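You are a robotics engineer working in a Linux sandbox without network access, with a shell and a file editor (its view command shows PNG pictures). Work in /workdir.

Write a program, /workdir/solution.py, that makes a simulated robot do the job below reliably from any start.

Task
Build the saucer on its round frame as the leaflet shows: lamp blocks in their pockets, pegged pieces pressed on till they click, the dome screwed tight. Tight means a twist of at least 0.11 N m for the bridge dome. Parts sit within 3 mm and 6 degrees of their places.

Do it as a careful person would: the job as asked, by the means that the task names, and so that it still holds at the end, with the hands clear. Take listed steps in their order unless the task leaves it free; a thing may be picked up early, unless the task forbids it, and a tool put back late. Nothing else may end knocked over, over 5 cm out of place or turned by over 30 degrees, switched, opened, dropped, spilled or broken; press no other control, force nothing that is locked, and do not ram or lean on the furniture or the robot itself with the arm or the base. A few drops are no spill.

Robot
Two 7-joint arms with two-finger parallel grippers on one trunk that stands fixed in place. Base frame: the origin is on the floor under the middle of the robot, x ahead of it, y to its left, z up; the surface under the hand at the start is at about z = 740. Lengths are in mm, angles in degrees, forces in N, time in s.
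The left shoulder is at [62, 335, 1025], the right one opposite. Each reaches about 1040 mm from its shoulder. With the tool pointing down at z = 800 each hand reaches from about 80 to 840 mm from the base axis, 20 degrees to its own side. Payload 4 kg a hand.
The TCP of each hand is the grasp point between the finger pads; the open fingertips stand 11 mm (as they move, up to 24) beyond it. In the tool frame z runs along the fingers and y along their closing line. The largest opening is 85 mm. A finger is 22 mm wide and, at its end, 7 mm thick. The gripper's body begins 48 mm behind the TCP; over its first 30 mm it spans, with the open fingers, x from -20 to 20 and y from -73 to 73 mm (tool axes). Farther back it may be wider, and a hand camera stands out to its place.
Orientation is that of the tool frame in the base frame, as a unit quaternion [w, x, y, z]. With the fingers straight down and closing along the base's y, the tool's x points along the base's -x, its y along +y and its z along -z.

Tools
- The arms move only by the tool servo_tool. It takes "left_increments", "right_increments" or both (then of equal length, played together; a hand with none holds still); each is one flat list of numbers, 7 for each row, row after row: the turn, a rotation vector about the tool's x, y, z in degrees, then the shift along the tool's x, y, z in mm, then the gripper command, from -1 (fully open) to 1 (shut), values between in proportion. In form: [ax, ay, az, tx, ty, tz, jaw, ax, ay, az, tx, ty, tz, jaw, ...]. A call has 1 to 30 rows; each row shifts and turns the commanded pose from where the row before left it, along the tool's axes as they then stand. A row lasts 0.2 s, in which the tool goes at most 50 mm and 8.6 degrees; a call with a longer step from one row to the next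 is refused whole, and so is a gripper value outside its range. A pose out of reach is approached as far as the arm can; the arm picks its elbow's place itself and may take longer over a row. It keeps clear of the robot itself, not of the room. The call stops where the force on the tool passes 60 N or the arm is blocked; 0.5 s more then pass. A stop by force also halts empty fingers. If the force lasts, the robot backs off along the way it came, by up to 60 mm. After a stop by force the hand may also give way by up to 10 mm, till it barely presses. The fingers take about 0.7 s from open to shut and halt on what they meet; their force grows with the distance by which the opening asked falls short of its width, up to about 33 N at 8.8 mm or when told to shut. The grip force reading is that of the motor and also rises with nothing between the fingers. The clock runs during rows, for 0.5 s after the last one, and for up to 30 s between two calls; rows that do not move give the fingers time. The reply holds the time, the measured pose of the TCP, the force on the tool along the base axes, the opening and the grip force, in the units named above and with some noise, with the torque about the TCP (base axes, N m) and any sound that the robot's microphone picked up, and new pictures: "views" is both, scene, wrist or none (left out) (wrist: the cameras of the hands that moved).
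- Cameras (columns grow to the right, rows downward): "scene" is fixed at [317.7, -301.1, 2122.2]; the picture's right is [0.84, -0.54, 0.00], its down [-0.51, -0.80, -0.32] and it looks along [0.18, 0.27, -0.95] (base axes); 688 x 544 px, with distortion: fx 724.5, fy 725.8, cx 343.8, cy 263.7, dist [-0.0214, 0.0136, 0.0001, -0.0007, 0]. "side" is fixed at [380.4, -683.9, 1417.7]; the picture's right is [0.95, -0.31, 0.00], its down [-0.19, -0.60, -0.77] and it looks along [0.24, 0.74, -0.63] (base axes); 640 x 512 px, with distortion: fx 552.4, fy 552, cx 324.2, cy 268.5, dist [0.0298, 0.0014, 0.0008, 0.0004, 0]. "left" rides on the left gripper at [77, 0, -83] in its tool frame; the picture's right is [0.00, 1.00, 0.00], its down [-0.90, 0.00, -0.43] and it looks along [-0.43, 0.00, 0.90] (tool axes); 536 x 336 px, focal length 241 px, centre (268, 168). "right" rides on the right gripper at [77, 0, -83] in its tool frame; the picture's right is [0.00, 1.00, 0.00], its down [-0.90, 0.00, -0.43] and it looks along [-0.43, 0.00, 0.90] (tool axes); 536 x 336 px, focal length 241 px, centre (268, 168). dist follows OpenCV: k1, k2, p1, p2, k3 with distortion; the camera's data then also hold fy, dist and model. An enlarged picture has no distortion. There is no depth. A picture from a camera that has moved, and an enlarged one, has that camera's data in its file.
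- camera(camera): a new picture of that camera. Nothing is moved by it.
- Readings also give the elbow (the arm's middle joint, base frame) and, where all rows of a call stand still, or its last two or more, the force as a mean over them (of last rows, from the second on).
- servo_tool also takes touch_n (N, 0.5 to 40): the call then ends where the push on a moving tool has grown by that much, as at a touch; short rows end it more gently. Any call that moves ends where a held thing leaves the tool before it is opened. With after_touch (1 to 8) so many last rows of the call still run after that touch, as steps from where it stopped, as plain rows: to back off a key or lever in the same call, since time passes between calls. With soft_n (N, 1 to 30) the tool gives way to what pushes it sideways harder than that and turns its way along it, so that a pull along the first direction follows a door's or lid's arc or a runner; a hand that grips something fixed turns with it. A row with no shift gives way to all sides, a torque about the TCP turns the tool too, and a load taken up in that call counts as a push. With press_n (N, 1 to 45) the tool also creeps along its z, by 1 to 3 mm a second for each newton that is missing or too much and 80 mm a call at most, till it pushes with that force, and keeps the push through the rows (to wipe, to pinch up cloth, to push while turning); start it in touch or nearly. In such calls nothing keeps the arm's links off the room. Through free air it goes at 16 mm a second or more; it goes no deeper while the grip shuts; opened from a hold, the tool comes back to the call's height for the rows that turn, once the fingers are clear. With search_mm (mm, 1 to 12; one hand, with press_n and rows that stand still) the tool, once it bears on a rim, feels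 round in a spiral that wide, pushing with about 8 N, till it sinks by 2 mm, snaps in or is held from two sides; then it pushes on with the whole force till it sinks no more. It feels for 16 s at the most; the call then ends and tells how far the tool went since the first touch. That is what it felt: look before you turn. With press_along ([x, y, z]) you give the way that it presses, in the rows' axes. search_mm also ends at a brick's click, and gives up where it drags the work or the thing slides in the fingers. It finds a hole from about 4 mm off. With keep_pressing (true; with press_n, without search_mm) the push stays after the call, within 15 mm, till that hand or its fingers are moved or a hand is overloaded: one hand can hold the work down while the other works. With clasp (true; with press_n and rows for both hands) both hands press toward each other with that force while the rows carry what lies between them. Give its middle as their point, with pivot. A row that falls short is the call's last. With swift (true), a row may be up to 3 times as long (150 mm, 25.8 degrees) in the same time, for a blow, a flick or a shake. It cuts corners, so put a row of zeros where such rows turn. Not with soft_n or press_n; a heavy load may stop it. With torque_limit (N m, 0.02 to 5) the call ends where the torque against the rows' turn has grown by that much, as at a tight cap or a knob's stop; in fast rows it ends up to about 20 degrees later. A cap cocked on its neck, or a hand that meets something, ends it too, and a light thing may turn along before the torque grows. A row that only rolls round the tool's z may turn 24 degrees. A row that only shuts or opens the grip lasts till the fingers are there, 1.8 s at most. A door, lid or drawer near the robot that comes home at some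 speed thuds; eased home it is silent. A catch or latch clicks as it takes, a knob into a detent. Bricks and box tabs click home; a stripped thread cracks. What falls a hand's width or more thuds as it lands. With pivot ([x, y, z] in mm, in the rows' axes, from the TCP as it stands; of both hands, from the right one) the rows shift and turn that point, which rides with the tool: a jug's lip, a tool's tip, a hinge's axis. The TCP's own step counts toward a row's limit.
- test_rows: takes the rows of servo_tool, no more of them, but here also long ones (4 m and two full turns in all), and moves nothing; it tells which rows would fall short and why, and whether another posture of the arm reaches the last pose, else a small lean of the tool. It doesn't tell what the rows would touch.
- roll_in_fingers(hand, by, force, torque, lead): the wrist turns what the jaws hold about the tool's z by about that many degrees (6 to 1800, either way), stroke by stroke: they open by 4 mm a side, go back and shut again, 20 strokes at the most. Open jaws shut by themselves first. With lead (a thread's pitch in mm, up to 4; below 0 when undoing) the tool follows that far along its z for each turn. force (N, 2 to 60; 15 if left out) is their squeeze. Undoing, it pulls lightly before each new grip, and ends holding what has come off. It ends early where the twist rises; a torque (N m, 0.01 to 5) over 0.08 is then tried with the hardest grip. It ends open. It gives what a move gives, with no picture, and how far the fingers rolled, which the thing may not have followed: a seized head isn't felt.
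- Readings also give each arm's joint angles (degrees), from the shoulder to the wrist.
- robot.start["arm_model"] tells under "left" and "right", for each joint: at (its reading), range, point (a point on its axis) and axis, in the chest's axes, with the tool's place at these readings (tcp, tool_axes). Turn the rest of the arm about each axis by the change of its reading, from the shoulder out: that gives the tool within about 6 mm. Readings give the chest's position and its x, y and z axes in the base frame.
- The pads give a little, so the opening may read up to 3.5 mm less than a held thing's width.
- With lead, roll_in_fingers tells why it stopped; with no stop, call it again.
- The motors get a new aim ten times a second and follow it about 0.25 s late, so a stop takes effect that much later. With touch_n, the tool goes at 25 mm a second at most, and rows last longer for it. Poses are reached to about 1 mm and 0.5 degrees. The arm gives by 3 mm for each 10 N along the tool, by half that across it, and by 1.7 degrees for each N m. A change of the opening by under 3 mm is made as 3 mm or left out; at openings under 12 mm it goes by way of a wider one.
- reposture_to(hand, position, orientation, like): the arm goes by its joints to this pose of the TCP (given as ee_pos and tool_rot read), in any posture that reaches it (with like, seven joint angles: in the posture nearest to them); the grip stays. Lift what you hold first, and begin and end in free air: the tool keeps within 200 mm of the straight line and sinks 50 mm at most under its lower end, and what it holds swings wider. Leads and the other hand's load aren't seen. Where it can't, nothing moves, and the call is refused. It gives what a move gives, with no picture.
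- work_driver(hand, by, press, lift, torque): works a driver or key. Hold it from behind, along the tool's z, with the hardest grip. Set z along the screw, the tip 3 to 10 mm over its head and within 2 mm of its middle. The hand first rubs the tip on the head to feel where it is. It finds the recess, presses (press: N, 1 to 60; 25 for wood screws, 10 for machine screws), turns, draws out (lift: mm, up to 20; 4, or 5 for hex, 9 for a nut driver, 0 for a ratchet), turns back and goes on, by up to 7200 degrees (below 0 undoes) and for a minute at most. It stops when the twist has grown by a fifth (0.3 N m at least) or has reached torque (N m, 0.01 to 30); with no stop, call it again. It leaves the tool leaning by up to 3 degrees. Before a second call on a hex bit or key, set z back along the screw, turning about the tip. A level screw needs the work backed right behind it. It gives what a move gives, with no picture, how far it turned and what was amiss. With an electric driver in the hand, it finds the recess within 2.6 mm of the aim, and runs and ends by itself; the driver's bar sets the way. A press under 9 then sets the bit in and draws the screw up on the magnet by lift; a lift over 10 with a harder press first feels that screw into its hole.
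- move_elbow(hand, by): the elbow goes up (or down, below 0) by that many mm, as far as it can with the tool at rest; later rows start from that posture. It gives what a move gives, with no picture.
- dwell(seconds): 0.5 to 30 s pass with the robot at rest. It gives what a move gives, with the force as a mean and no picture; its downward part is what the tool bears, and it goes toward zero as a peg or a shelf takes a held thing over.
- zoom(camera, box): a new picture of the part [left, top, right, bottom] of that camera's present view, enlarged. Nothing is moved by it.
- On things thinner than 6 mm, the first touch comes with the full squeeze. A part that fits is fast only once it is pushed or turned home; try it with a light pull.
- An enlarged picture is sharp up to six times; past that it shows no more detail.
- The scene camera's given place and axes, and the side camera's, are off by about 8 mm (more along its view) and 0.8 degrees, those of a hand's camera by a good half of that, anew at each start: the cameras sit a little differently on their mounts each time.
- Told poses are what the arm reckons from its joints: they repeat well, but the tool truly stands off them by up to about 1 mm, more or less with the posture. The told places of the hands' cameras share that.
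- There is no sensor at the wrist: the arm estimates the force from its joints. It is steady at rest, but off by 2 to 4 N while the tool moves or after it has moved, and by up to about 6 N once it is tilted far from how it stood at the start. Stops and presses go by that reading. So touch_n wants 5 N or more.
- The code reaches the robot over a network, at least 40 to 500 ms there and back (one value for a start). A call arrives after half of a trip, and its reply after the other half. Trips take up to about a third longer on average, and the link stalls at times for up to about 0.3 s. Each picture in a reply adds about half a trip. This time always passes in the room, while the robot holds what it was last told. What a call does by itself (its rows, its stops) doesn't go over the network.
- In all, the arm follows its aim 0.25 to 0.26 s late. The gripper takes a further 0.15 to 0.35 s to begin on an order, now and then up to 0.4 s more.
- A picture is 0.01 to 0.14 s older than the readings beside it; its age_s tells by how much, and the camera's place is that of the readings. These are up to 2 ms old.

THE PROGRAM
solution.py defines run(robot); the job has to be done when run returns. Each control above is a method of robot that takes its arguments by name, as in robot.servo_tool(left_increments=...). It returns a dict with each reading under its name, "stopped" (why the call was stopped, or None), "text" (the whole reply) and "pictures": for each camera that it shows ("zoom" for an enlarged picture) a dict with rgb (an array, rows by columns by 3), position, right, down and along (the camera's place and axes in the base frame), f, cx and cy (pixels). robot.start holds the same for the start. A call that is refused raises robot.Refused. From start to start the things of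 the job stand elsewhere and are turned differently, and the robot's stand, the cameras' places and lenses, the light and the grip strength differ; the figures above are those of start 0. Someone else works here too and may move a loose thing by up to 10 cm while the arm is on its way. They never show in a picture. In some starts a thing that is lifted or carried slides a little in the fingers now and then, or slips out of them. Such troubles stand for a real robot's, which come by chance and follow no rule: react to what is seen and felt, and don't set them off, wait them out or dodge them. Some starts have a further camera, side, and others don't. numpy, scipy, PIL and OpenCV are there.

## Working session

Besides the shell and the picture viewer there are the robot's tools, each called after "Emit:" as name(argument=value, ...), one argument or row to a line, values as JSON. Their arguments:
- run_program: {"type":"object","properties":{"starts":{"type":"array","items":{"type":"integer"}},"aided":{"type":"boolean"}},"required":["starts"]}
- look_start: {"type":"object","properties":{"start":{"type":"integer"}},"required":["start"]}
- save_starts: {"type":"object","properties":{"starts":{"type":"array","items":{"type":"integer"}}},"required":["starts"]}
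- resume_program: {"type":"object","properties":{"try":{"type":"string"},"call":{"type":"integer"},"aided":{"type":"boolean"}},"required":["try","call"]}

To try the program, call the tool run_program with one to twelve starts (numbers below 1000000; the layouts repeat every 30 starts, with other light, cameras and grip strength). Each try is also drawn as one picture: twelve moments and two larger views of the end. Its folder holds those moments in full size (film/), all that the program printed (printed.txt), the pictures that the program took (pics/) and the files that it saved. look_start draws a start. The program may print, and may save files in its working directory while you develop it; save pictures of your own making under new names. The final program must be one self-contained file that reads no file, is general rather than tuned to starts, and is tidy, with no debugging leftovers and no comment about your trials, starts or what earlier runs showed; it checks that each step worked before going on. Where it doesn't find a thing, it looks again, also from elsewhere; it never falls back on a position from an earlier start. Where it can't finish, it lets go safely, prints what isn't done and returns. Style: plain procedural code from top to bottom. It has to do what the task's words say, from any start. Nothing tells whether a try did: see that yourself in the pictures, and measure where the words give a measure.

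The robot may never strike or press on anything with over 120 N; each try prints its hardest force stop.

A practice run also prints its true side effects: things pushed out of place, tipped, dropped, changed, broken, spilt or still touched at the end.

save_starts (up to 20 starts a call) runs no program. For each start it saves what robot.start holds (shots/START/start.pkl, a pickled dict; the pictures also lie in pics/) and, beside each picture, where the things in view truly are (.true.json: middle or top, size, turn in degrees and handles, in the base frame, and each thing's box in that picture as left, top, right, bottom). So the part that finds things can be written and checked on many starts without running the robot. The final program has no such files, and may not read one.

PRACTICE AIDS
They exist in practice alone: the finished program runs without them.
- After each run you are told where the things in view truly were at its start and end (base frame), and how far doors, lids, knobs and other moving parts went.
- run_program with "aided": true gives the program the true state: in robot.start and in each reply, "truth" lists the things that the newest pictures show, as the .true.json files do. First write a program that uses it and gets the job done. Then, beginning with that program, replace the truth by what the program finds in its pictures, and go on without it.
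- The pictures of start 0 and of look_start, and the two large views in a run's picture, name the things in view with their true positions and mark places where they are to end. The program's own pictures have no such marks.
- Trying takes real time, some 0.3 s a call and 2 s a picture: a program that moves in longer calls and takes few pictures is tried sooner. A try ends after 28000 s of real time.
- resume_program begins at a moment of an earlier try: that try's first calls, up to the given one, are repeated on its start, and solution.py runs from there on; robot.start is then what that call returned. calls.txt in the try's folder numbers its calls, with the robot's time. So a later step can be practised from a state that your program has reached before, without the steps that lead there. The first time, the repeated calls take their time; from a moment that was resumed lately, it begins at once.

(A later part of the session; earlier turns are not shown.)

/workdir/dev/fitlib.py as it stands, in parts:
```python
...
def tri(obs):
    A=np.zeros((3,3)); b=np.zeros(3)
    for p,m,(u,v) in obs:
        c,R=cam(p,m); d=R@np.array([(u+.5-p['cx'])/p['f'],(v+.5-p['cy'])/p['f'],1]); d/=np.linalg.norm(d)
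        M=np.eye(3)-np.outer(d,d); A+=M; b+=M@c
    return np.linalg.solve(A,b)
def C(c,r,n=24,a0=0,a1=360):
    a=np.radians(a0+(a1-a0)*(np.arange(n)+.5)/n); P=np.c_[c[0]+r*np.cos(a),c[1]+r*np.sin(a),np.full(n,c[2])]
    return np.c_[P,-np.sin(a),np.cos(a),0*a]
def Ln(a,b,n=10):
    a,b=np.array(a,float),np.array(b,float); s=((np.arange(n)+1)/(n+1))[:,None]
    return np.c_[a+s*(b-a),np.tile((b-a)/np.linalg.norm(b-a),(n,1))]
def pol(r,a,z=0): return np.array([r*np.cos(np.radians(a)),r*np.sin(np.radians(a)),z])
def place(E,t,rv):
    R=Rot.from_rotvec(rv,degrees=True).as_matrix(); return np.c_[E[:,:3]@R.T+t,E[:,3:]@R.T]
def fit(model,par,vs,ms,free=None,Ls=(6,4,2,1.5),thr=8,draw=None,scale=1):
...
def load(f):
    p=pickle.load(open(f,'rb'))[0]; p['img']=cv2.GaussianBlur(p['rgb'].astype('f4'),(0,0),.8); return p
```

View /workdir/v/a.png

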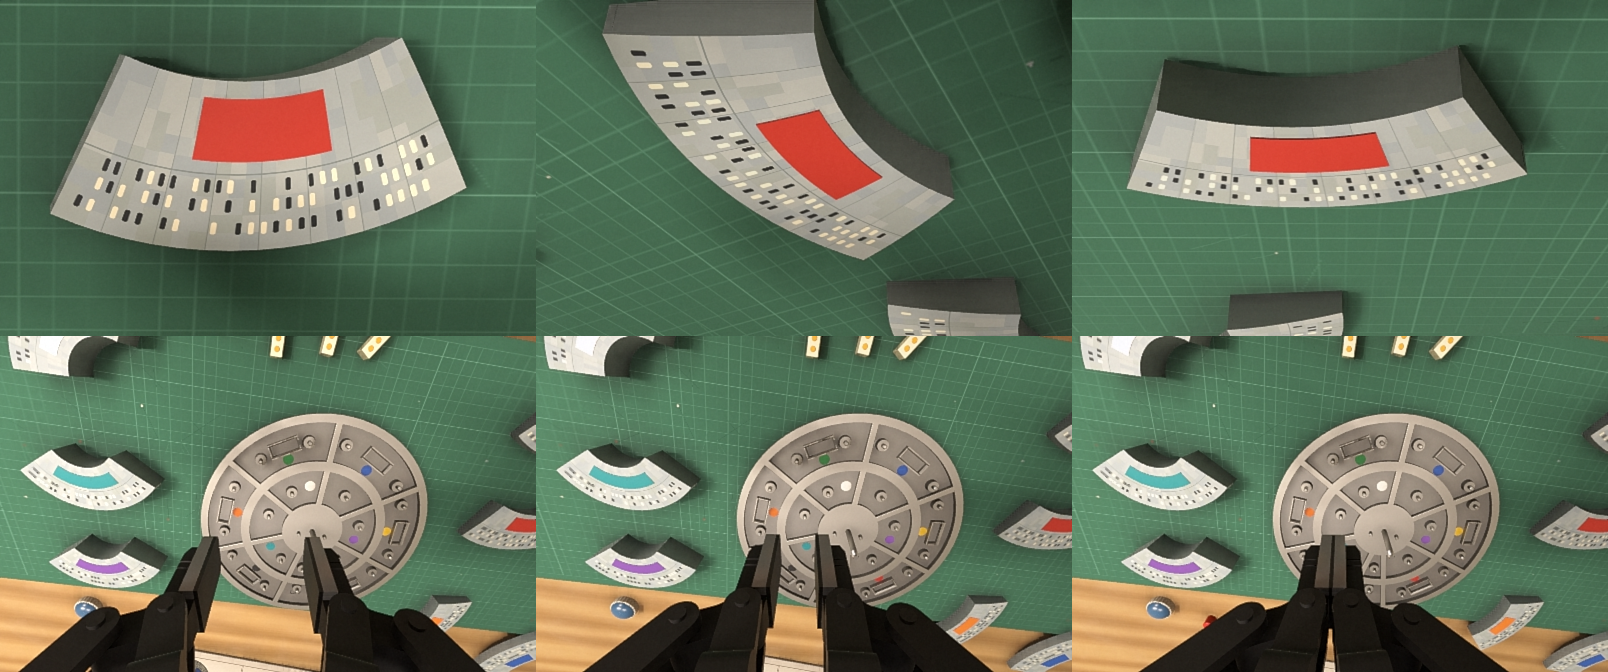

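```bash
cd /workdir; cat > dev/f4.py <<'EOF'
from fitlib import *
np.set_printoptions(precision=2,suppress=True)
M=[m7]*3
def V(d,n): return [load(f'runs/{d}_start7/{n}{i}.pkl') for i in range(3)]
def PL(q,E): return place(E,[q['x'],q['y'],q['z']],Rot.from_euler('zxy',[q['yaw'],q.get('rx',0),q.get('ry',0)],degrees=True).as_rotvec(degrees=True))
def sector(q,cc):
    E=[]; ri,ro,rk,a,h,ho=[q[k] for k in('ri','ro','rk','a','h','ho')]
    E+=[C([0,0,h],ri,30,-a,a),C([0,0,ho],ro,40,-a,a)]
    for s in(1,-1):
        E+=[Ln(pol(ri,s*a,h),pol(rk,s*a,q['hk'])),Ln(pol(rk,s*a,q['hk']),pol(ro,s*a,ho)),Ln(pol(q['p1'],s*q['pa'],q['hp']),pol(q['p2'],s*q['pa'],q['hp2']))]
    E+=[C([0,0,q['hp']],q['p1'],20,-q['pa'],q['pa']),C([0,0,q['hp2']],q['p2'],20,-q['pa'],q['pa'])]
    return PL(q,np.concatenate(E))
v=V('007','red')
T=lambda *px: tri([(v[i],m7,(p[0]-536*i,p[1])) for i,p in enumerate(px) if p is not None])
A,B,Cc,D=T((125,55),(814,33),(1157,111)),T((403,38),(953,198),(1465,97)),T((50,212),(603,36),(1127,188)),T((466,187),(864,260),(1526,174))
print(A,B,Cc,D, T((204,97),(819,110),(1250,139)),T((193,159),(757,124),(1250,169)),T((323,89),(882,177),(1376,134)),T((332,150),(836,199),(1389,165)))
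d=((Cc+D)-(A+B))[:2]; yaw=np.degrees(np.arctan2(d[1],d[0])); c=(A+B)/2-pol(71*np.cos(np.radians(27.5)),yaw)
q=dict(x=c[0],y=c[1],z=750,yaw=yaw,ri=71,ro=116,rk=95,a=27.6,h=15,hk=15,ho=10,p1=76,p2=92,pa=12,hp=15,hp2=15)
q=fit(sector,q,v,M,free=['x','y','yaw'],Ls=(10,8,5))
q=fit(sector,q,v,M,free=[k for k in q if k not in('z','rk')],Ls=(8,6,4,3,2,1.5),draw='v/a.png')
v=V('006','teal')
c=np.array([511.7-28.5*np.cos(np.radians(55)),-255.9])
q=dict(x=c[0],y=c[1],z=750,yaw=0,ri=28.5,ro=70,rk=50,a=55,h=27,hk=27,ho=23,p1=36,p2=47,pa=36,hp=27,hp2=27)
q=fit(sector,q,v,M,free=['x','y','yaw'],Ls=(10,8,5))
q=fit(sector,q,v,M,free=[k for k in q if k not in('z','rk')],Ls=(10,8,6,4,3,2,1.5),draw='v/b.png')
cv2.imwrite('v/a.png',np.vstack([cv2.imread('v/a.png'),cv2.imread('v/b.png')]))
EOF
python3 dev/f4.py
```

```text
[509.75 135.88 764.74] [505.56 203.15 764.03] [550.39 117.95 759.44] [543.06 225.76 759.38] [519.7  155.42 764.92] [535.39 153.75 763.  ] [517.73 184.54 764.87] [533.05 188.65 763.26]
med 1.78 448 {'x': 444.1, 'y': 164.71, 'yaw': 3.79}
med 0.21 464 {'x': 443.92, 'y': 165.24, 'yaw': 3.9, 'ri': 72.06, 'ro': 117.05, 'a': 27.74, 'h': 14.16, 'hk': 12.52, 'ho': 8.59, 'p1': 76.48, 'p2': 92.44, 'pa': 11.05, 'hp': 14.03, 'hp2': 13.06}
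med 1.77 487 {'x': 495.44, 'y': -255.91, 'yaw': -0.0}
med 0.2 464 {'x': 495.54, 'y': -255.87, 'yaw': -0.08, 'ri': 27.98, 'ro': 70.89, 'a': 55.85, 'h': 27.71, 'hk': 26.68, 'ho': 23.73, 'p1': 35.69, 'p2': 47.84, 'pa': 36.43, 'hp': 27.57, 'hp2': 26.96}
```

View /workdir/v/a.png

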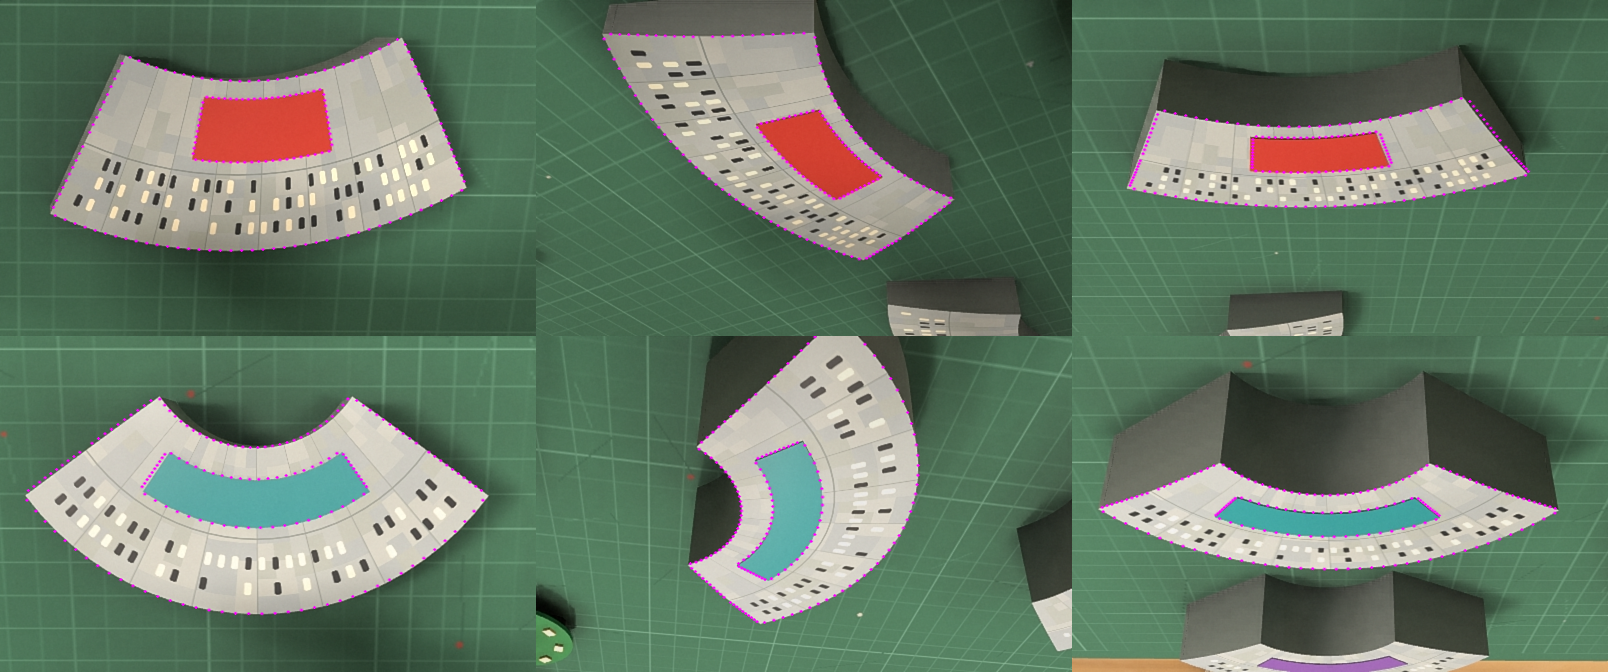

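```bash
cd /workdir; cat > dev/kin.py <<'EOF'
import numpy as np, pickle, re
from scipy.spatial.transform import Rotation as Rot
np.set_printoptions(precision=1,suppress=True,linewidth=200)
s=pickle.load(open('shots/7/start.pkl','rb'))
def fk(h,q):
    m=s['arm_model'][h]; R=np.eye(3); t=np.zeros(3); P=[];A=[]
    for p,a,d in zip(np.array(m['point']),np.array(m['axis']),np.radians(q-np.array(m['at']))):
        P.append(R@p+t); A.append(R@a)
        Ri=Rot.from_rotvec(a/np.linalg.norm(a)*d).as_matrix(); t=t+R@(p-Ri@p); R=R@Ri
    c=np.array(s['chest position'])
    return R@m['tcp']+t+c, R@np.array(m['tool_axes']).T, np.array(P)+c,np.array(A)
def follow(h,q,p1,R1,W=np.ones(7)):
    p0,R0,_,_=fk(h,q); rv=Rot.from_matrix(R1@R0.T).as_rotvec()
    for u in np.r_[np.linspace(0,1,30),1,1]:
        p,R,P,A=fk(h,q)
        e=np.r_[(p0+u*(p1-p0)-p)/1000,Rot.from_matrix(Rot.from_rotvec(rv*u).as_matrix()@R0@R.T).as_rotvec()]
        J=np.r_[np.cross(A,(p-P)/1000).T,A.T]*W
        q=q+np.degrees(W*(J.T@np.linalg.solve(J@J.T+1e-4*np.eye(6),e)))
    return q
def swivel(h,q):
    p,R,P,A=fk(h,q); S,E,Wr=P[1],P[3],P[5]; a=(Wr-S)/np.linalg.norm(Wr-S); up=np.array([0,0,1])-a*a[2]; up/=np.linalg.norm(up)
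    return np.degrees(np.arctan2((E-S)@np.cross(up,a),(E-S)@up))
if __name__=='__main__':
    for run in('005','006','007'):
        Q=[np.array(s['right_joint angles'])]+[np.array(eval(l[l.rindex('['):])) for l in open(f'runs/{run}_start7/printed.txt') if l.startswith('go right')]
        for a,b in list(zip(Q,Q[1:]))[:12]:
            p,R,_,_=fk('right',b); c=follow('right',a,p,R)
            print(b,c-b,'sw %.0f -> %.0f pred %.0f'%(swivel('right',a),swivel('right',b),swivel('right',c)))
    for i in range(0,30,2):
        s=pickle.load(open(f'shots/{i}/start.pkl','rb'))
        print(i,*[(np.array(s[h+'_joint angles']),round(swivel(h,np.array(s[h+'_joint angles'])))) for h in('left','right')])
EOF
python3 dev/kin.py
```

```text
[-29.3  40.9 -52.9  82.1  32.8  73.3 153.8] [-0.   0.  -0.1 -0.   0.1  0.  -0.1] sw -34 -> -35 pred -35
[  9.8  51.7 -45.9  63.6  35.2  77.6 129. ] [-0.2  0.2 -0.7 -0.   0.6  0.2 -0.3] sw -35 -> -37 pred -38
[  5.   63.4 -75.3  63.1  60.   90.1 175.5] [  3.3  -7.5  17.7   0.2 -14.9  -8.3   6.7] sw -37 -> -66 pred -48
[   6.9   80.8 -110.6   63.7   90.8  112.6  175.4] [ -1.9 -17.   34.2  -0.1 -30.  -22.1   6.5] sw -66 -> -105 pred -67
[  0.5  69.4 -88.8  66.   70.9  97.2  72.3] [  2.4  11.  -21.1   0.1  18.4  14.8  -3.3] sw -105 -> -80 pred -104
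[ -0.9  62.6 -88.3 103.2  88.3  87.1  77.6] [ 0.   0.6 -0.6  0.   0.4  0.7 -0. ] sw -80 -> -70 pred -71
[-33.4  36.4 -54.9  90.6  31.1  69.4 152.6] [-0.   0.  -0.1 -0.   0.   0.  -0. ] sw -34 -> -33 pred -33
[-32.9  47.1 -48.8  95.7  33.2  69.9 152.8] [-0.1  0.1 -0.1 -0.   0.1  0.  -0.1] sw -33 -> -35 pred -35
[ 20.1  30.7  -7.3 120.4  45.5  48.9  36.5] [-5.7  0.8 -7.7 -0.2  3.4  2.9 -3.6] sw -35 -> -5 pred -9
[ -2.2  26.9 -32.9 144.9  95.6  43.2  23.5] [ 22.6  -4.1  29.5   0.8   3.7 -13.4  -2.7] sw -5 -> -16 pred -2
[-50.3  54.5 -64.3  94.5  45.9  79.5 154. ] [ 4.4 -6.2 11.7  0.2 -8.1 -6.2  7.3] sw -16 -> -50 pred -38
[ -4.9  28.2 -21.3 126.7  59.3  48.   36.5] [-11.3   3.7 -15.8  -0.4   5.2   7.7  -5.4] sw -50 -> -11 pred -20
[-27.   26.3 -40.5 145.1  98.9  42.7  30.1] [ 15.8  -4.5  21.    0.5   3.2 -10.   -2.8] sw -11 -> -19 pred -8
[-24.9  71.9 -63.9  39.9  55.9 103.3 169.4] [ 1.6 -2.9 11.2  0.2 -9.7 -3.3  2.9] sw -19 -> -61 pred -50
[-16.3  51.3 -43.9  87.4  66.7  74.9  50.2] [ 0.1 -0.1  0.3  0.  -0.2 -0.2  0.1] sw -61 -> -34 pred -34
[-54.6  41.5 -50.5 123.2 115.4  20.3  91.2] [ 0.4 -0.4  0.8  0.   0.6 -0.6 -0.8] sw -34 -> -32 pred -32
[ -1.2  79.6 -51.9   7.2  50.3 106.  175.5] [-0.  -0.4  4.9  0.4 -4.8 -0.4  0.1] sw -32 -> -58 pred -53
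[  9.9  63.3 -24.8  52.1  51.8  81.4  61.7] [-1.8  1.  -5.5 -0.1  4.6  2.1 -1.5] sw -58 -> -23 pred -28
[  1.2  50.9 -45.9  78.4  37.5  66.3 128.6] [-0.1  0.1 -0.3 -0.   0.2  0.1 -0.2] sw -34 -> -36 pred -36
[  1.4  51.  -45.8  78.4  37.5  66.2 128.5] [-0.   0.  -0.1 -0.   0.   0.  -0. ] sw -36 -> -36 pred -36
[  1.4  51.  -45.8  78.4  37.5  66.2 128.5] [ 0.  0. -0. -0.  0.  0.  0.] sw -36 -> -36 pred -36
[  1.5  51.  -45.8  78.3  37.5  66.3 128.4] [ 0. -0.  0.  0. -0. -0.  0.] sw -36 -> -36 pred -36
[-30.9  33.6 -54.8  94.7  29.7  67.  148.5] [-0.3  0.3 -0.6 -0.   0.4  0.2 -0.4] sw -36 -> -31 pred -31
[ 37.2  79.  -41.3   2.5  32.2 109.1 139.2] [-0.4 -0.5 -0.8  1.5  0.6 -0.7 -0.5] sw -31 -> -59 pred -54
[ 15.4  52.  -45.7  90.8  59.1  27.9 152.3] [-0.3  0.2 -0.6 -0.   0.7  0.4 -0.5] sw -59 -> -36 pred -36
[65.1 49.5  3.7 80.3 44.6 41.9 85.1] [ -8.2   0.9 -15.   -0.4  13.2   6.6  -7.5] sw -36 -> 2 pred -10
0 (array([  23.9,   18.3,   37.8,   91.6,  -11.6,   74.1, -164.3]), -14) (array([ 10.6,  36. , -30.2,  70.3,  17.7,  78.1, 140.6]), -20)
2 (array([ -7.6,  23.2, -31.4,  84.5,  12.2,  75.7, 155.3]), 15) (array([ -0.3,  31.6, -39. ,  72.4,  19.5,  82.4, 143.2]), -23)
4 (array([ -0.6,  18.1, -36.6,  83.4,  10.8,  82. , 143.9]), 14) (array([  1.7,  32.5, -33.8,  78.9,  18.1,  73.9, 143.8]), -20)
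6 (array([  27.8,   25.4,   51.6,   92.1,  -20.7,   72.6, -152.7]), -24) (array([ 20. ,  26.7, -21.4,  82.4,   9.8,  72.7, 137.7]), -12)
8 (array([-12.1,  26.8, -40.4,  86.3,  17.7,  73.5, 149.7]), 21) (array([-31.6,  33. , -69.6,  87.6,  31.1,  81.1, 140.2]), -39)
10 (array([  32.6,   26. ,   64.7,   93.6,  -24.2,   75.7, -144.1]), -29) (array([ 10.3,  35.5, -31.9,  66.8,  18.1,  82.2, 140.3]), -21)
12 (array([-48.9,  38.1, -89.6,  93.4,  38.2,  87. , 137.1]), 52) (array([ 11.1,  21. , -27.9,  77.7,   9.7,  83.7, 141.5]), -13)
14 (array([  33.4,   25.3,   63.2,   83.5,  -22.6,   84.8, -150.4]), -30) (array([ 10.4,  23.8, -30.6,  82.9,  12.2,  76.6, 138.3]), -15)
16 (array([-28.3,  40.6, -73.6,  89.5,  39.4,  79.7, 131.1]), 46) (array([-10.9,  30.2, -47. ,  79.6,  22.2,  79.6, 144. ]), -26)
18 (array([ -7.1,  21. , -26.2,  88.5,   9.5,  72.7, 159.6]), 11) (array([-32. ,  30.1, -70.2,  81. ,  28.2,  88. , 143.7]), -37)
20 (array([  33.1,   28.1,   61.7,   91. ,  -25.2,   76.1, -148.2]), -30) (array([  7.6,  21.4, -31.9,  81. ,  11.2,  80.7, 140.6]), -14)
22 (array([ -6.6,  31.2, -40.5,  83.5,  20.6,  72.9, 144.2]), 23) (array([-23.7,  31.7, -63.5,  80.5,  28.2,  84.7, 141.2]), -36)
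24 (array([-43.6,  26.2, -72.8,  87.3,  25. ,  85. , 150.2]), 34) (array([-13.9,  31.4, -51.1,  81.6,  24.5,  78.5, 142.1]), -29)
26 (array([   7.3,   11.2,   25.9,   89.6,   -5. ,   80.3, -161.1]), -6) (array([ 37.1,  16.6,  -6.7,  87.3,   2. ,  76.2, 136. ]), -3)
28 (array([  31. ,   23.5,   60.2,   87.6,  -20.5,   80.8, -149.6]), -26) (array([ 40.4,  19.3,  -4.9,  87.3,   1.7,  73.5, 134.5]), -2)
```

```bash
cd /workdir; cat > dev/f5.py <<'EOF'
from fitlib import *
np.set_printoptions(precision=2,suppress=True)
M=[m7]*3
def V(d,n): return [load(f'runs/{d}_start7/{n}{i}.pkl') for i in range(3)]
def RT(q): return Rot.from_euler('xyz',[q.get('rx',0),q.get('ry',0),q.get('yaw',0)],degrees=True),np.array([q['x'],q['y'],q['z']])
def PL(q,E): r,t=RT(q); return place(E,t,r.as_rotvec(degrees=True))
def loc(q,cc): r,t=RT(q); return r.inv().apply(cc-t)
def poly(p,n=8): return np.concatenate([Ln(p[i],p[(i+1)%len(p)],n) for i in range(len(p))])
def rect(x0,x1,w,z,n=8): return poly([[x0,-w,z],[x1,-w,z],[x1,w,z],[x0,w,z]],n)
def az(c): return np.degrees(np.arctan2(c[1],c[0]))
def sil(c,r,z0,z1,n=6):
    d=np.degrees(np.arccos(min(1,r/np.hypot(*c[:2])))); return np.concatenate([Ln(pol(r,az(c)+s*d,z0),pol(r,az(c)+s*d,z1),n) for s in(1,-1)])
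def near(c,r,z,n=16): return C([0,0,z],r,n,az(c)-60,az(c)+60)
def far(c,r,z,n=16): return C([0,0,z],r,n,az(c)+110,az(c)+250)
# wedge
v=V('006','wedge')
def wedge(q,cc):
    a=q['a']; s=-1
    E=[C([0,0,q['h0']],q['ri'],6,-a,a), Ln(pol(q['ri'],-a,q['h0']),pol(q['ri'],-a,0)),Ln(pol(q['ro'],-a,q['h3']),pol(q['ro'],-a,0)),Ln(pol(q['ri'],-a,0),pol(q['ro'],-a,0),20)]
    rs=np.linspace(q['ri'],q['ro'],4)
    for i in range(3): E+=[Ln(pol(rs[i],-a,q[f'h{i}']),pol(rs[i+1],-a,q[f'h{i+1}']))]
    E+=[Ln(pol(rs[0],a,q['h0']),pol(rs[1],a,q['h1'])),rect(q['b0'],q['b1'],q['bw'],q['bh']),C([q['px'],0,q['ph']],1.25,12)]
    return PL(q,np.concatenate(E))
tip=np.array([448.2,-428.2,786]); peg=np.array([435.94,-490.43,787.06]); yaw=az(peg-tip)
q=dict(x=0,y=0,z=0,yaw=yaw,rx=0,ry=12,ri=28,ro=117,a=11.5,h0=28,h1=26.5,h2=24,h3=19.5,b0=76,b1=112,bw=11.5,bh=33,px=94,ph=41)
t=tip-RT(q)[0].apply([27.4,0,28]); q.update(x=t[0],y=t[1],z=t[2])
q=fit(wedge,q,v,M,free=['x','y','z','yaw','rx','ry'],Ls=(12,10,8,5))
q=fit(wedge,q,v,M,free=[k for k in q if k not in('ri',)],Ls=(10,8,6,4,3,2,1.5),draw='v/a.png')
v=V('006','board')
def board(q,cc):
    c=loc(q,cc)
    E=[C([0,0,q['h']],q['r'],40),C([0,0,q['hh']],q['hr'],24),C([0,0,q['hh']],q['hi'],16),rect(q['c0'],q['c1'],q['cw'],q['ch'],5)]
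    E+=[place(rect(q['lr']-q['la'],q['lr']+q['la'],q['lb'],q['lh'],2),[0,0,0],[0,0,a]) for a in (0,45,90,135,-45,-90,-135)]
    return PL(q,np.concatenate(E))
yaw=az(np.array([446.17-440.55,-366.29+381.66]))
q=dict(x=446.17,y=-366.29,z=750,yaw=yaw,h=9.5,r=23,hh=19,hr=8,hi=3.4,c0=-20,c1=-13,cw=7,ch=15,lr=17.7,la=1.5,lb=2,lh=10.6)
q=fit(board,q,v,M,free=[k for k in q if k not in('z',)],Ls=(8,6,4,3,2,1.5),draw='v/b.png')
ims=[cv2.imread('v/a.png'),cv2.imread('v/b.png')]
v=V('006','tower')
f=lambda q,cc:(lambda c:PL(q,np.concatenate([C([0,0,q['h']],q['r1'],40),C([0,0,q['h']],q['ri'],16),near(c,q['r'],q['h2'])]+([sil(c,q['r'],2,30),near(c,q['r'],0)] if np.hypot(*c[:2])>60 else []))))(loc(q,cc))
q=fit(f,dict(x=609.58,y=-446.2,z=750,h=36.7,r1=25.3,ri=3.5,r=26.8,h2=35.2),v,M,Ls=(5,3,2,1.5))
v=V('006','beacon')[1:]
f=lambda q,cc:(lambda c:PL(q,np.concatenate([C([0,0,q['h']],q['r1'],24),near(c,q['r'],q['h2']),sil(c,q['r'],1,10),near(c,q['r'],0)])))(loc(q,cc))
q=fit(f,dict(x=758.56,y=-245.56,z=740,h=12.3,r1=5.5,r=6.3,h2=11.5),v,M,Ls=(8,5,3,2,1.5),draw='v/a.png')
v=V('006','dome')[1:]
f=lambda q,cc:(lambda c:PL(q,np.concatenate([near(c,q['r1'],q['h1']),near(c,q['r'],q['h']),sil(c,q['r'],1,9),near(c,q['r'],0)])))(loc(q,cc))
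q=fit(f,dict(x=735.95,y=-309.5,z=740,h=10,r1=14.5,r=15.5,h1=10.5),v,M,free=['x','y','h','r','r1'],Ls=(10,8,5,3,2,1.5),draw='v/b.png')
ims.append(np.hstack([cv2.imread('v/a.png')[:,:536],cv2.imread('v/b.png')]))
v=V('006','lamp')
f=lambda q,cc:PL(q,np.concatenate([rect(-q['l'],q['l'],q['w'],q['h'])]+[C([s*q['d'],0,q['h']],q['r'],12) for s in(-1,0,1)]))
q=fit(f,dict(x=398.5,y=-64.5,z=750,yaw=-3,l=12,w=4.5,h=12,d=7,r=2.1),v,M,Ls=(5,3,2,1.5))
cv2.imwrite('v/a.png',np.vstack(ims))
EOF
python3 dev/f5.py
```

```text
med 0.45 337 {'x': 454.14, 'y': -395.79, 'z': 764.33, 'yaw': -101.48, 'rx': -0.99, 'ry': 12.04}
med 0.17 352 {'x': 454.19, 'y': -395.93, 'z': 763.84, 'yaw': -101.43, 'rx': -0.94, 'ry': 11.78, 'ro': 116.69, 'a': 11.63, 'h0': 28.31, 'h1': 26.79, 'h2': 23.95, 'h3': 20.06, 'b0': 72.09, 'b1': 111.39, 'bw': 12.77, 'bh': 33.38, 'px': 94.21, 'ph': 39.86}
med 0.16 335 {'x': 446.19, 'y': -366.41, 'yaw': 69.6, 'h': 9.68, 'r': 22.88, 'hh': 19.04, 'hr': 7.98, 'hi': 3.45, 'c0': -19.95, 'c1': -12.98, 'cw': 6.99, 'ch': 14.89, 'lr': 17.91, 'la': 1.52, 'lb': 2.05, 'lh': 10.95}
med 0.28 241 {'x': 609.32, 'y': -446.27, 'z': 750.83, 'h': 35.92, 'r1': 24.89, 'ri': 3.41, 'r': 26.98, 'h2': 33.89}
med 0.18 129 {'x': 758.57, 'y': -245.58, 'z': 739.52, 'h': 12.96, 'r1': 5.97, 'r': 6.76, 'h2': 12.12}
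med 0.19 62 {'x': 738.03, 'y': -309.6, 'h': 8.92, 'r1': 14.67, 'r': 14.81}
med 0.16 151 {'x': 398.4, 'y': -64.4, 'z': 750.11, 'yaw': -3.29, 'l': 11.9, 'w': 4.51, 'h': 12.11, 'd': 6.98, 'r': 2.12}
```

View /workdir/v/a.png

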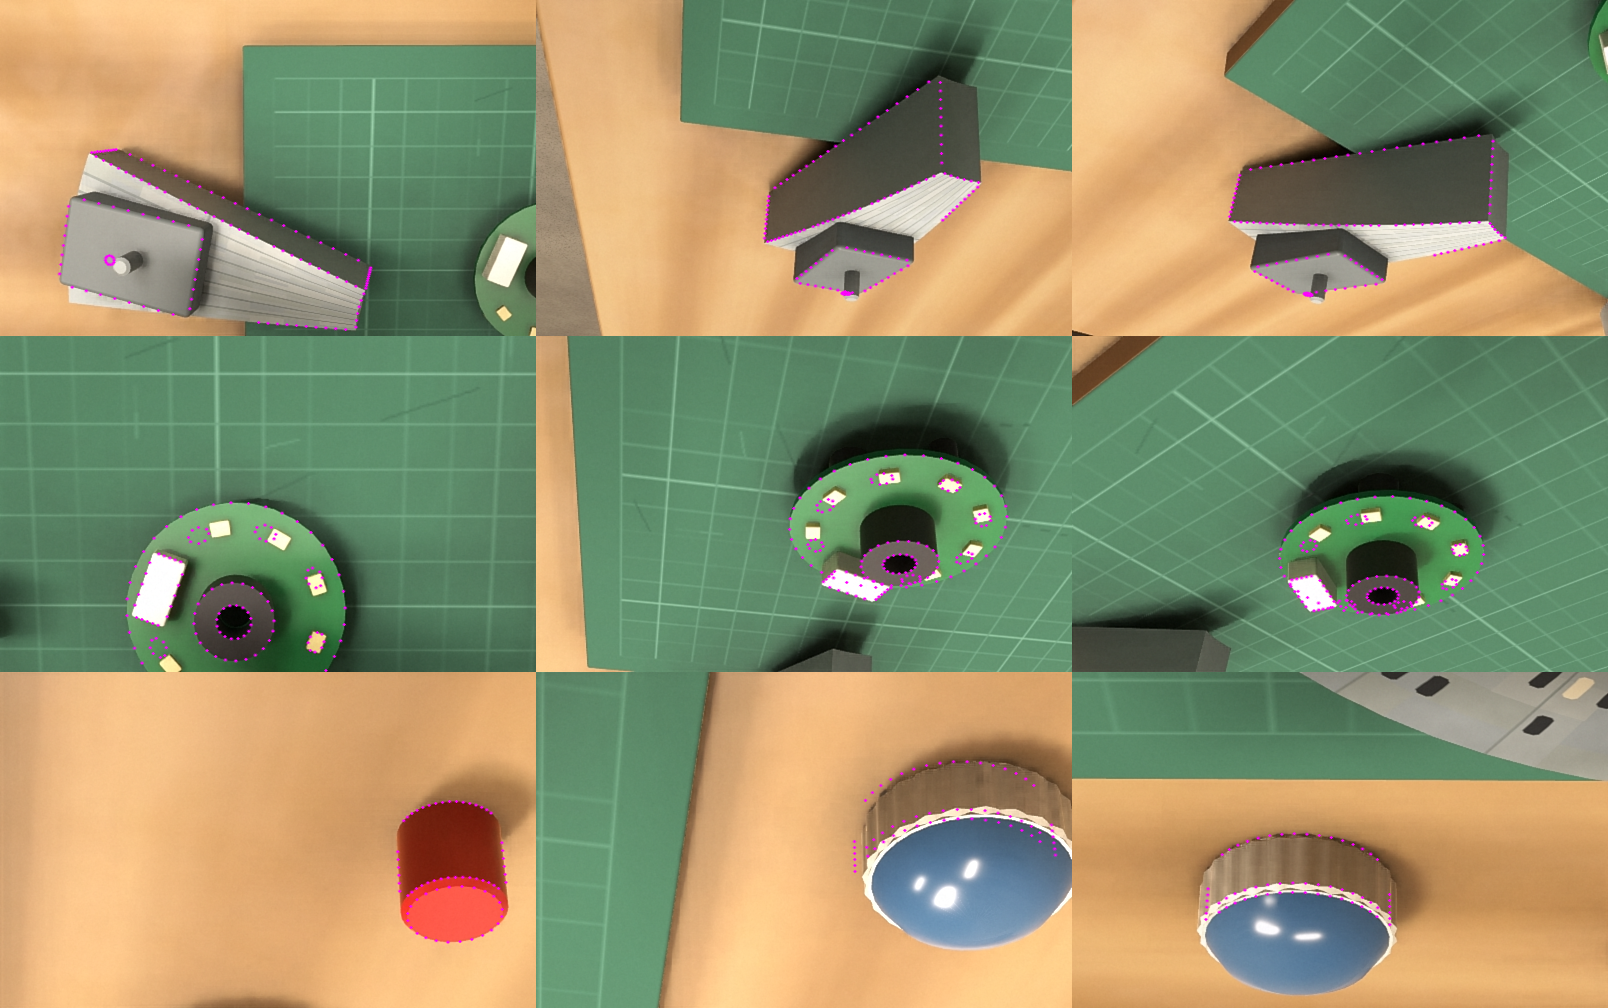

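```bash
cd /workdir; python3 -c "
import pickle, numpy as np, cv2
from scipy.spatial.transform import Rotation as Rot
np.set_printoptions(precision=2,suppress=True,linewidth=200)
ims=[]
for h in('left','right'):
  A=[]
  for i in range(30):
    s=pickle.load(open(f'shots/{i}/start.pkl','rb')); p=s['pictures'][h]; q=s[h+'_tool_rot']
    R=Rot.from_quat(q[1:]+q[:1]).as_matrix(); Rc=np.stack([p['right'],p['down'],p['along']],1)
    A.append(np.r_[R.T@(p['position']-s[h+'_ee_pos']),100*R.T@p['along'],100*R.T@p['right']])
    ims.append(cv2.resize(p['rgb'][:230,:,::-1],None,fx=.6,fy=.6,interpolation=cv2.INTER_AREA))
  A=np.array(A); print(h,A.mean(0),A.std(0)); print(A[:6,:3])
cv2.imwrite('v/a.png',np.vstack([np.hstack(ims[k:k+6]) for k in range(0,60,6)]))
"
```

```text
left [ 77.02  -0.02 -83.64 -43.02  -0.    90.28  -0.01 100.     0.  ] [0.72 0.65 0.21 0.07 0.08 0.03 0.1  0.   0.08]
[[ 76.1    0.8  -83.7 ]
 [ 76.    -0.2  -83.6 ]
 [ 76.7   -0.6  -83.4 ]
 [ 77.7    0.56 -83.6 ]
 [ 76.4    0.8  -83.8 ]
 [ 76.96  -1.17 -84.11]]
right [ 76.94  -0.06 -82.54 -43.04   0.01  90.27   0.01 100.    -0.02] [0.56 0.49 0.39 0.08 0.09 0.04 0.11 0.   0.1 ]
[[ 76.73   0.64 -82.75]
 [ 75.97   0.15 -82.65]
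 [ 76.44  -0.45 -82.65]
 [ 77.5   -0.15 -82.7 ]
 [ 77.03   0.55 -82.35]
 [ 76.7   -0.97 -82.6 ]]
```

View /workdir/v/a.png

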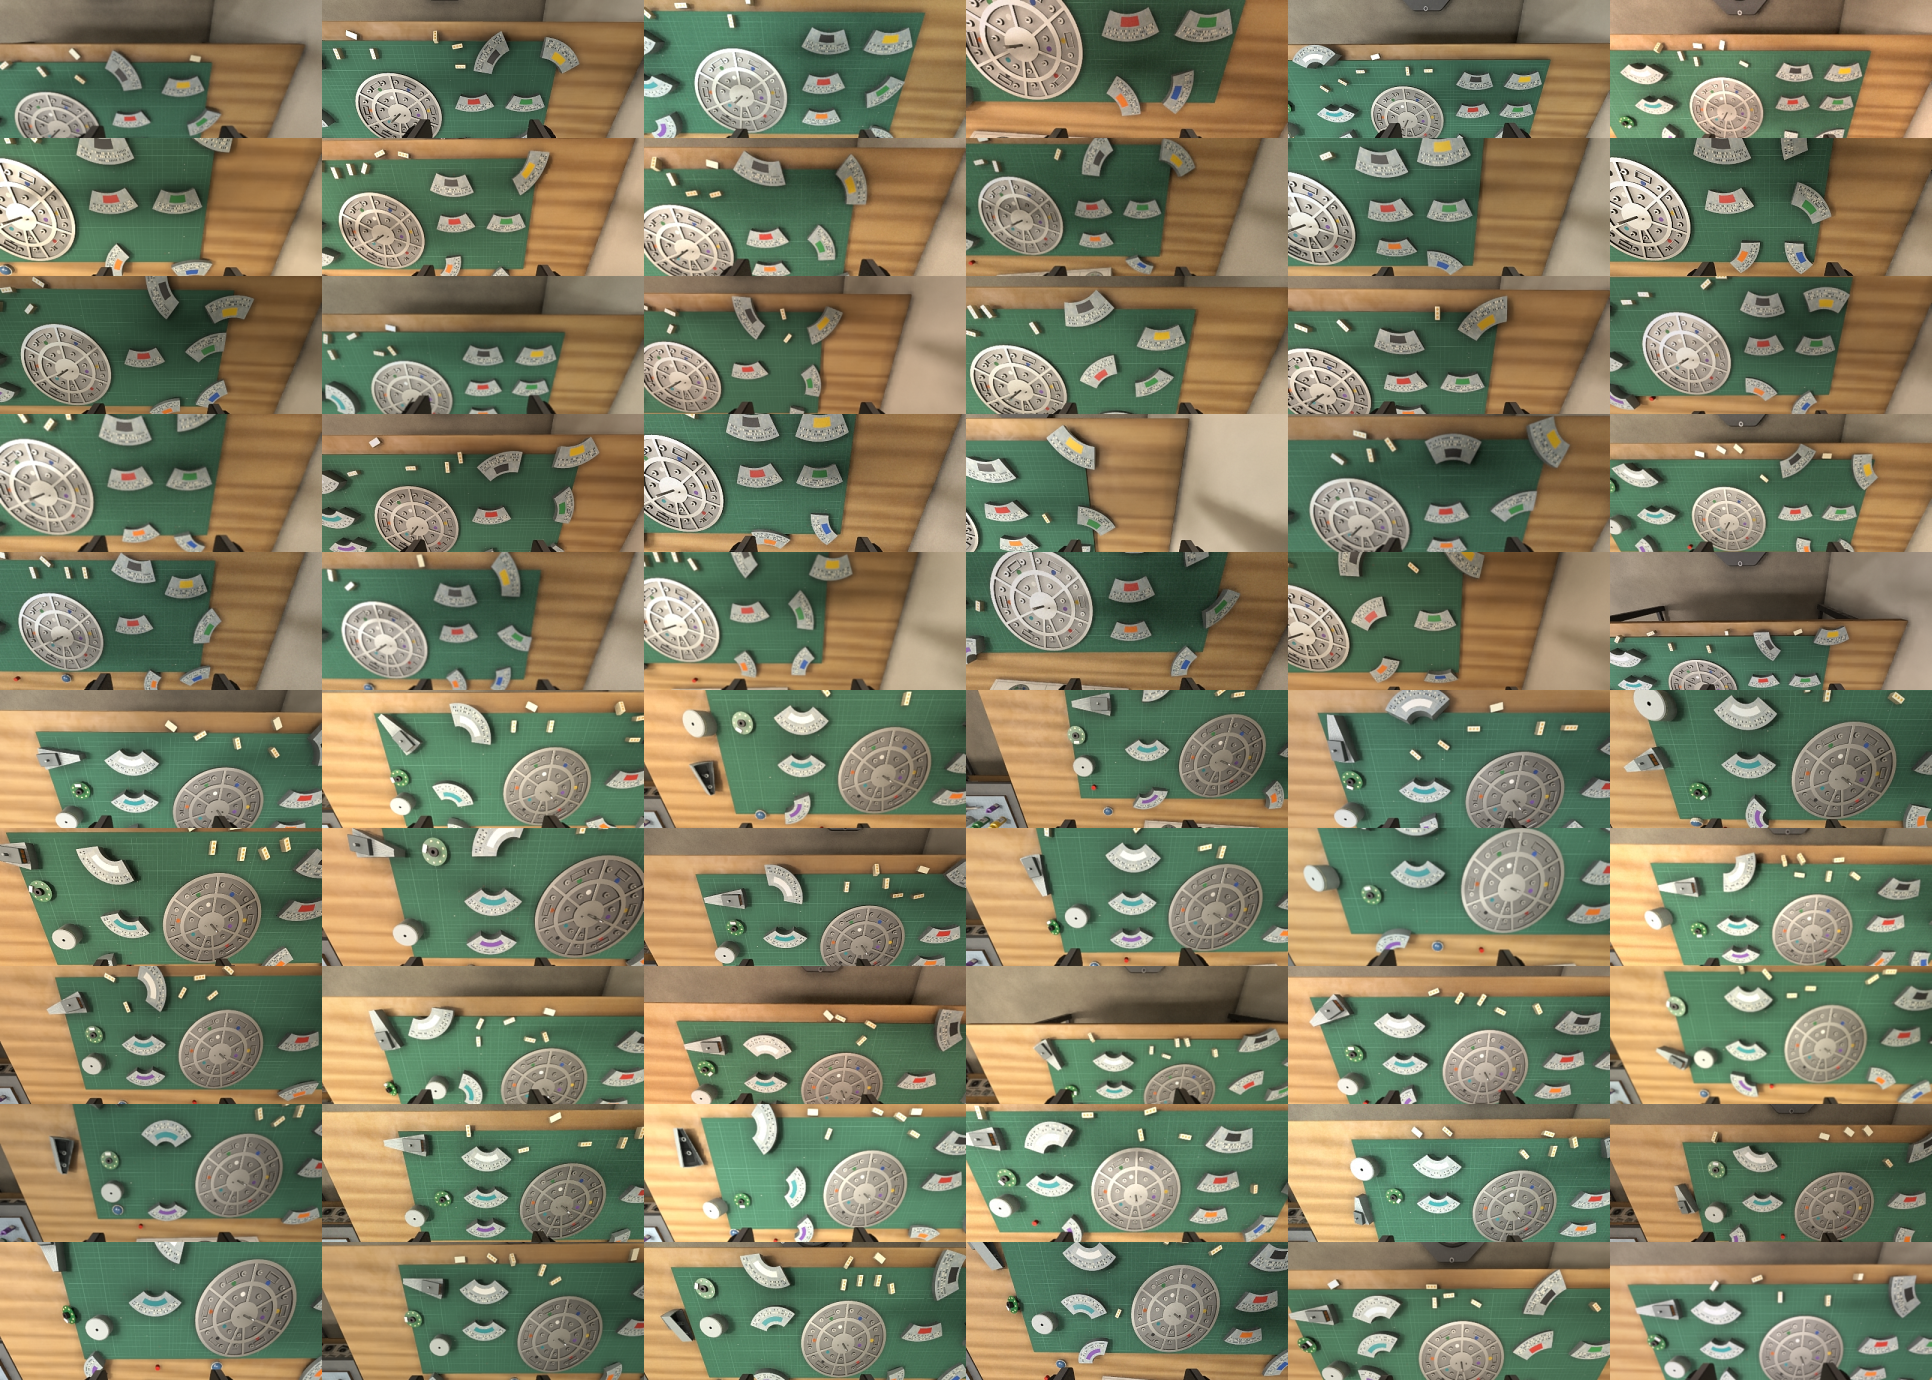

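```bash
cd /workdir; python3 -c "
import pickle, numpy as np, cv2, glob
from scipy.spatial.transform import Rotation as Rot
np.set_printoptions(precision=2,suppress=True,linewidth=200)
for f in sorted(glob.glob('runs/00[67]_start7/*.pkl'))[::2]:
    p,s=pickle.load(open(f,'rb')); h='right'; q=s[h+'_tool_rot']
    R=Rot.from_quat(q[1:]+q[:1]).as_matrix()
    print(np.r_[R.T@(p['position']-s[h+'_ee_pos']),100*R.T@p['along'],100*R.T@p['right']], (p['position']-s[h+'_ee_pos'])-R@[77,0,-82.5], s['right_ee_pos'])
import json,re
for i in range(8):
    s=pickle.load(open(f'shots/{i}/start.pkl','rb')); 
    print([ (np.array(s['arm_model'][h]['tcp'])+s['chest position']-s[h+'_ee_pos'], s['pictures'][h]['position']-s[h+'_ee_pos']) for h in ('left','right')])
"
```

```text
[ 76.94  -0.55 -82.46 -43.07  -0.14  90.25  -0.25 100.     0.03] [ 0.06 -0.55 -0.04] [747.7, -254.1, 833.7]
[ 77.32  -0.48 -82.98 -42.84  -0.16  90.35  -0.12 100.     0.11] [-0.54 -0.48  0.2 ] [685.6, -243.2, 828.9]
[ 76.67  -0.54 -82.44 -43.17  -0.09  90.2   -0.09 100.01   0.05] [-0.48 -0.4   0.11] [416.5, -324.2, 845.8]
[ 76.97  -0.42 -82.58 -43.05  -0.21  90.26  -0.3  100.     0.09] [ 0.04 -0.42  0.08] [729.1, -317.8, 838.9]
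[ 77.41  -0.32 -82.67 -43.01  -0.16  90.28  -0.06 100.     0.15] [-0.44 -0.32 -0.09] [665.4, -305.0, 831.1]
[ 77.12  -0.44 -82.45 -43.02  -0.12  90.27  -0.18 100.01   0.06] [-0.45  0.   -0.1 ] [391.7, -25.7, 844.3]
[ 77.02  -0.46 -83.04 -43.04  -0.1   90.26  -0.19 100.     0.02] [ 0.12 -0.46  0.53] [571.8, -254.1, 858.8]
[ 77.28  -0.53 -82.96 -43.01  -0.17  90.28  -0.11 100.01   0.13] [-0.5  -0.52  0.22] [491.5, -254.7, 853.9]
[ 76.9   -0.25 -82.75 -43.14   0.05  90.22  -0.14 100.    -0.13] [-0.25 -0.01  0.27] [603.3, -408.0, 857.7]
[ 77.3   -0.35 -82.59 -42.94  -0.1   90.31  -0.22 100.     0.01] [-0.27 -0.35  0.16] [446.2, -455.3, 854.4]
[ 77.09  -0.47 -82.6  -43.08  -0.31  90.24  -0.24 100.     0.22] [-0.44 -0.21  0.03] [389.8, -432.2, 851.0]
[ 77.65   0.24 -82.89 -43.05  -0.07  90.26  -0.1  100.01   0.03] [-0.59 -0.54  0.02] [519.0, 140.7, 847.8]
[(array([ 0. , -0.1, -0.3]), array([-76.1,   0.8,  83.7])), (array([-0.3,  0. , -0. ]), array([-76.9,   0.5,  82.6]))]
[(array([-0.1, -0.3,  0. ]), array([-76. ,  -0.2,  83.6])), (array([ 0. , -0.2, -0.1]), array([-75.8,   0. ,  82.8]))]
[(array([-0.3,  0.1, -0.1]), array([-76.7,  -0.6,  83.4])), (array([-0.1,  0.1, -0.1]), array([-76.6,  -0.6,  82.5]))]
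[(array([ 0.1, -0.3, -0.1]), array([-77.7,   0.4,  83.6])), (array([ 0. , -0.4,  0. ]), array([-77.5,   0. ,  82.7]))]
[(array([ 0.3, -0.4,  0.1]), array([-76.4,   0.8,  83.8])), (array([-0.1, -0.4,  0. ]), array([-77.2,   0.4,  82.2]))]
[(array([ 0.2, -0. ,  0.2]), array([-77.3,  -1. ,  83.8])), (array([0.1, 0.1, 0. ]), array([-76.7,  -0.8,  82.6]))]
[(array([ 0.,  0., -0.]), array([-76.8,   0.5,  83.6])), (array([-0.2,  0. ,  0. ]), array([-77.4,   0.3,  82.7]))]
[(array([ 0.1, -0.2, -0. ]), array([-77.6,  -0.6,  83.5])), (array([0.1, 0.1, 0.1]), array([-77. ,  -0.4,  82.8]))]
```

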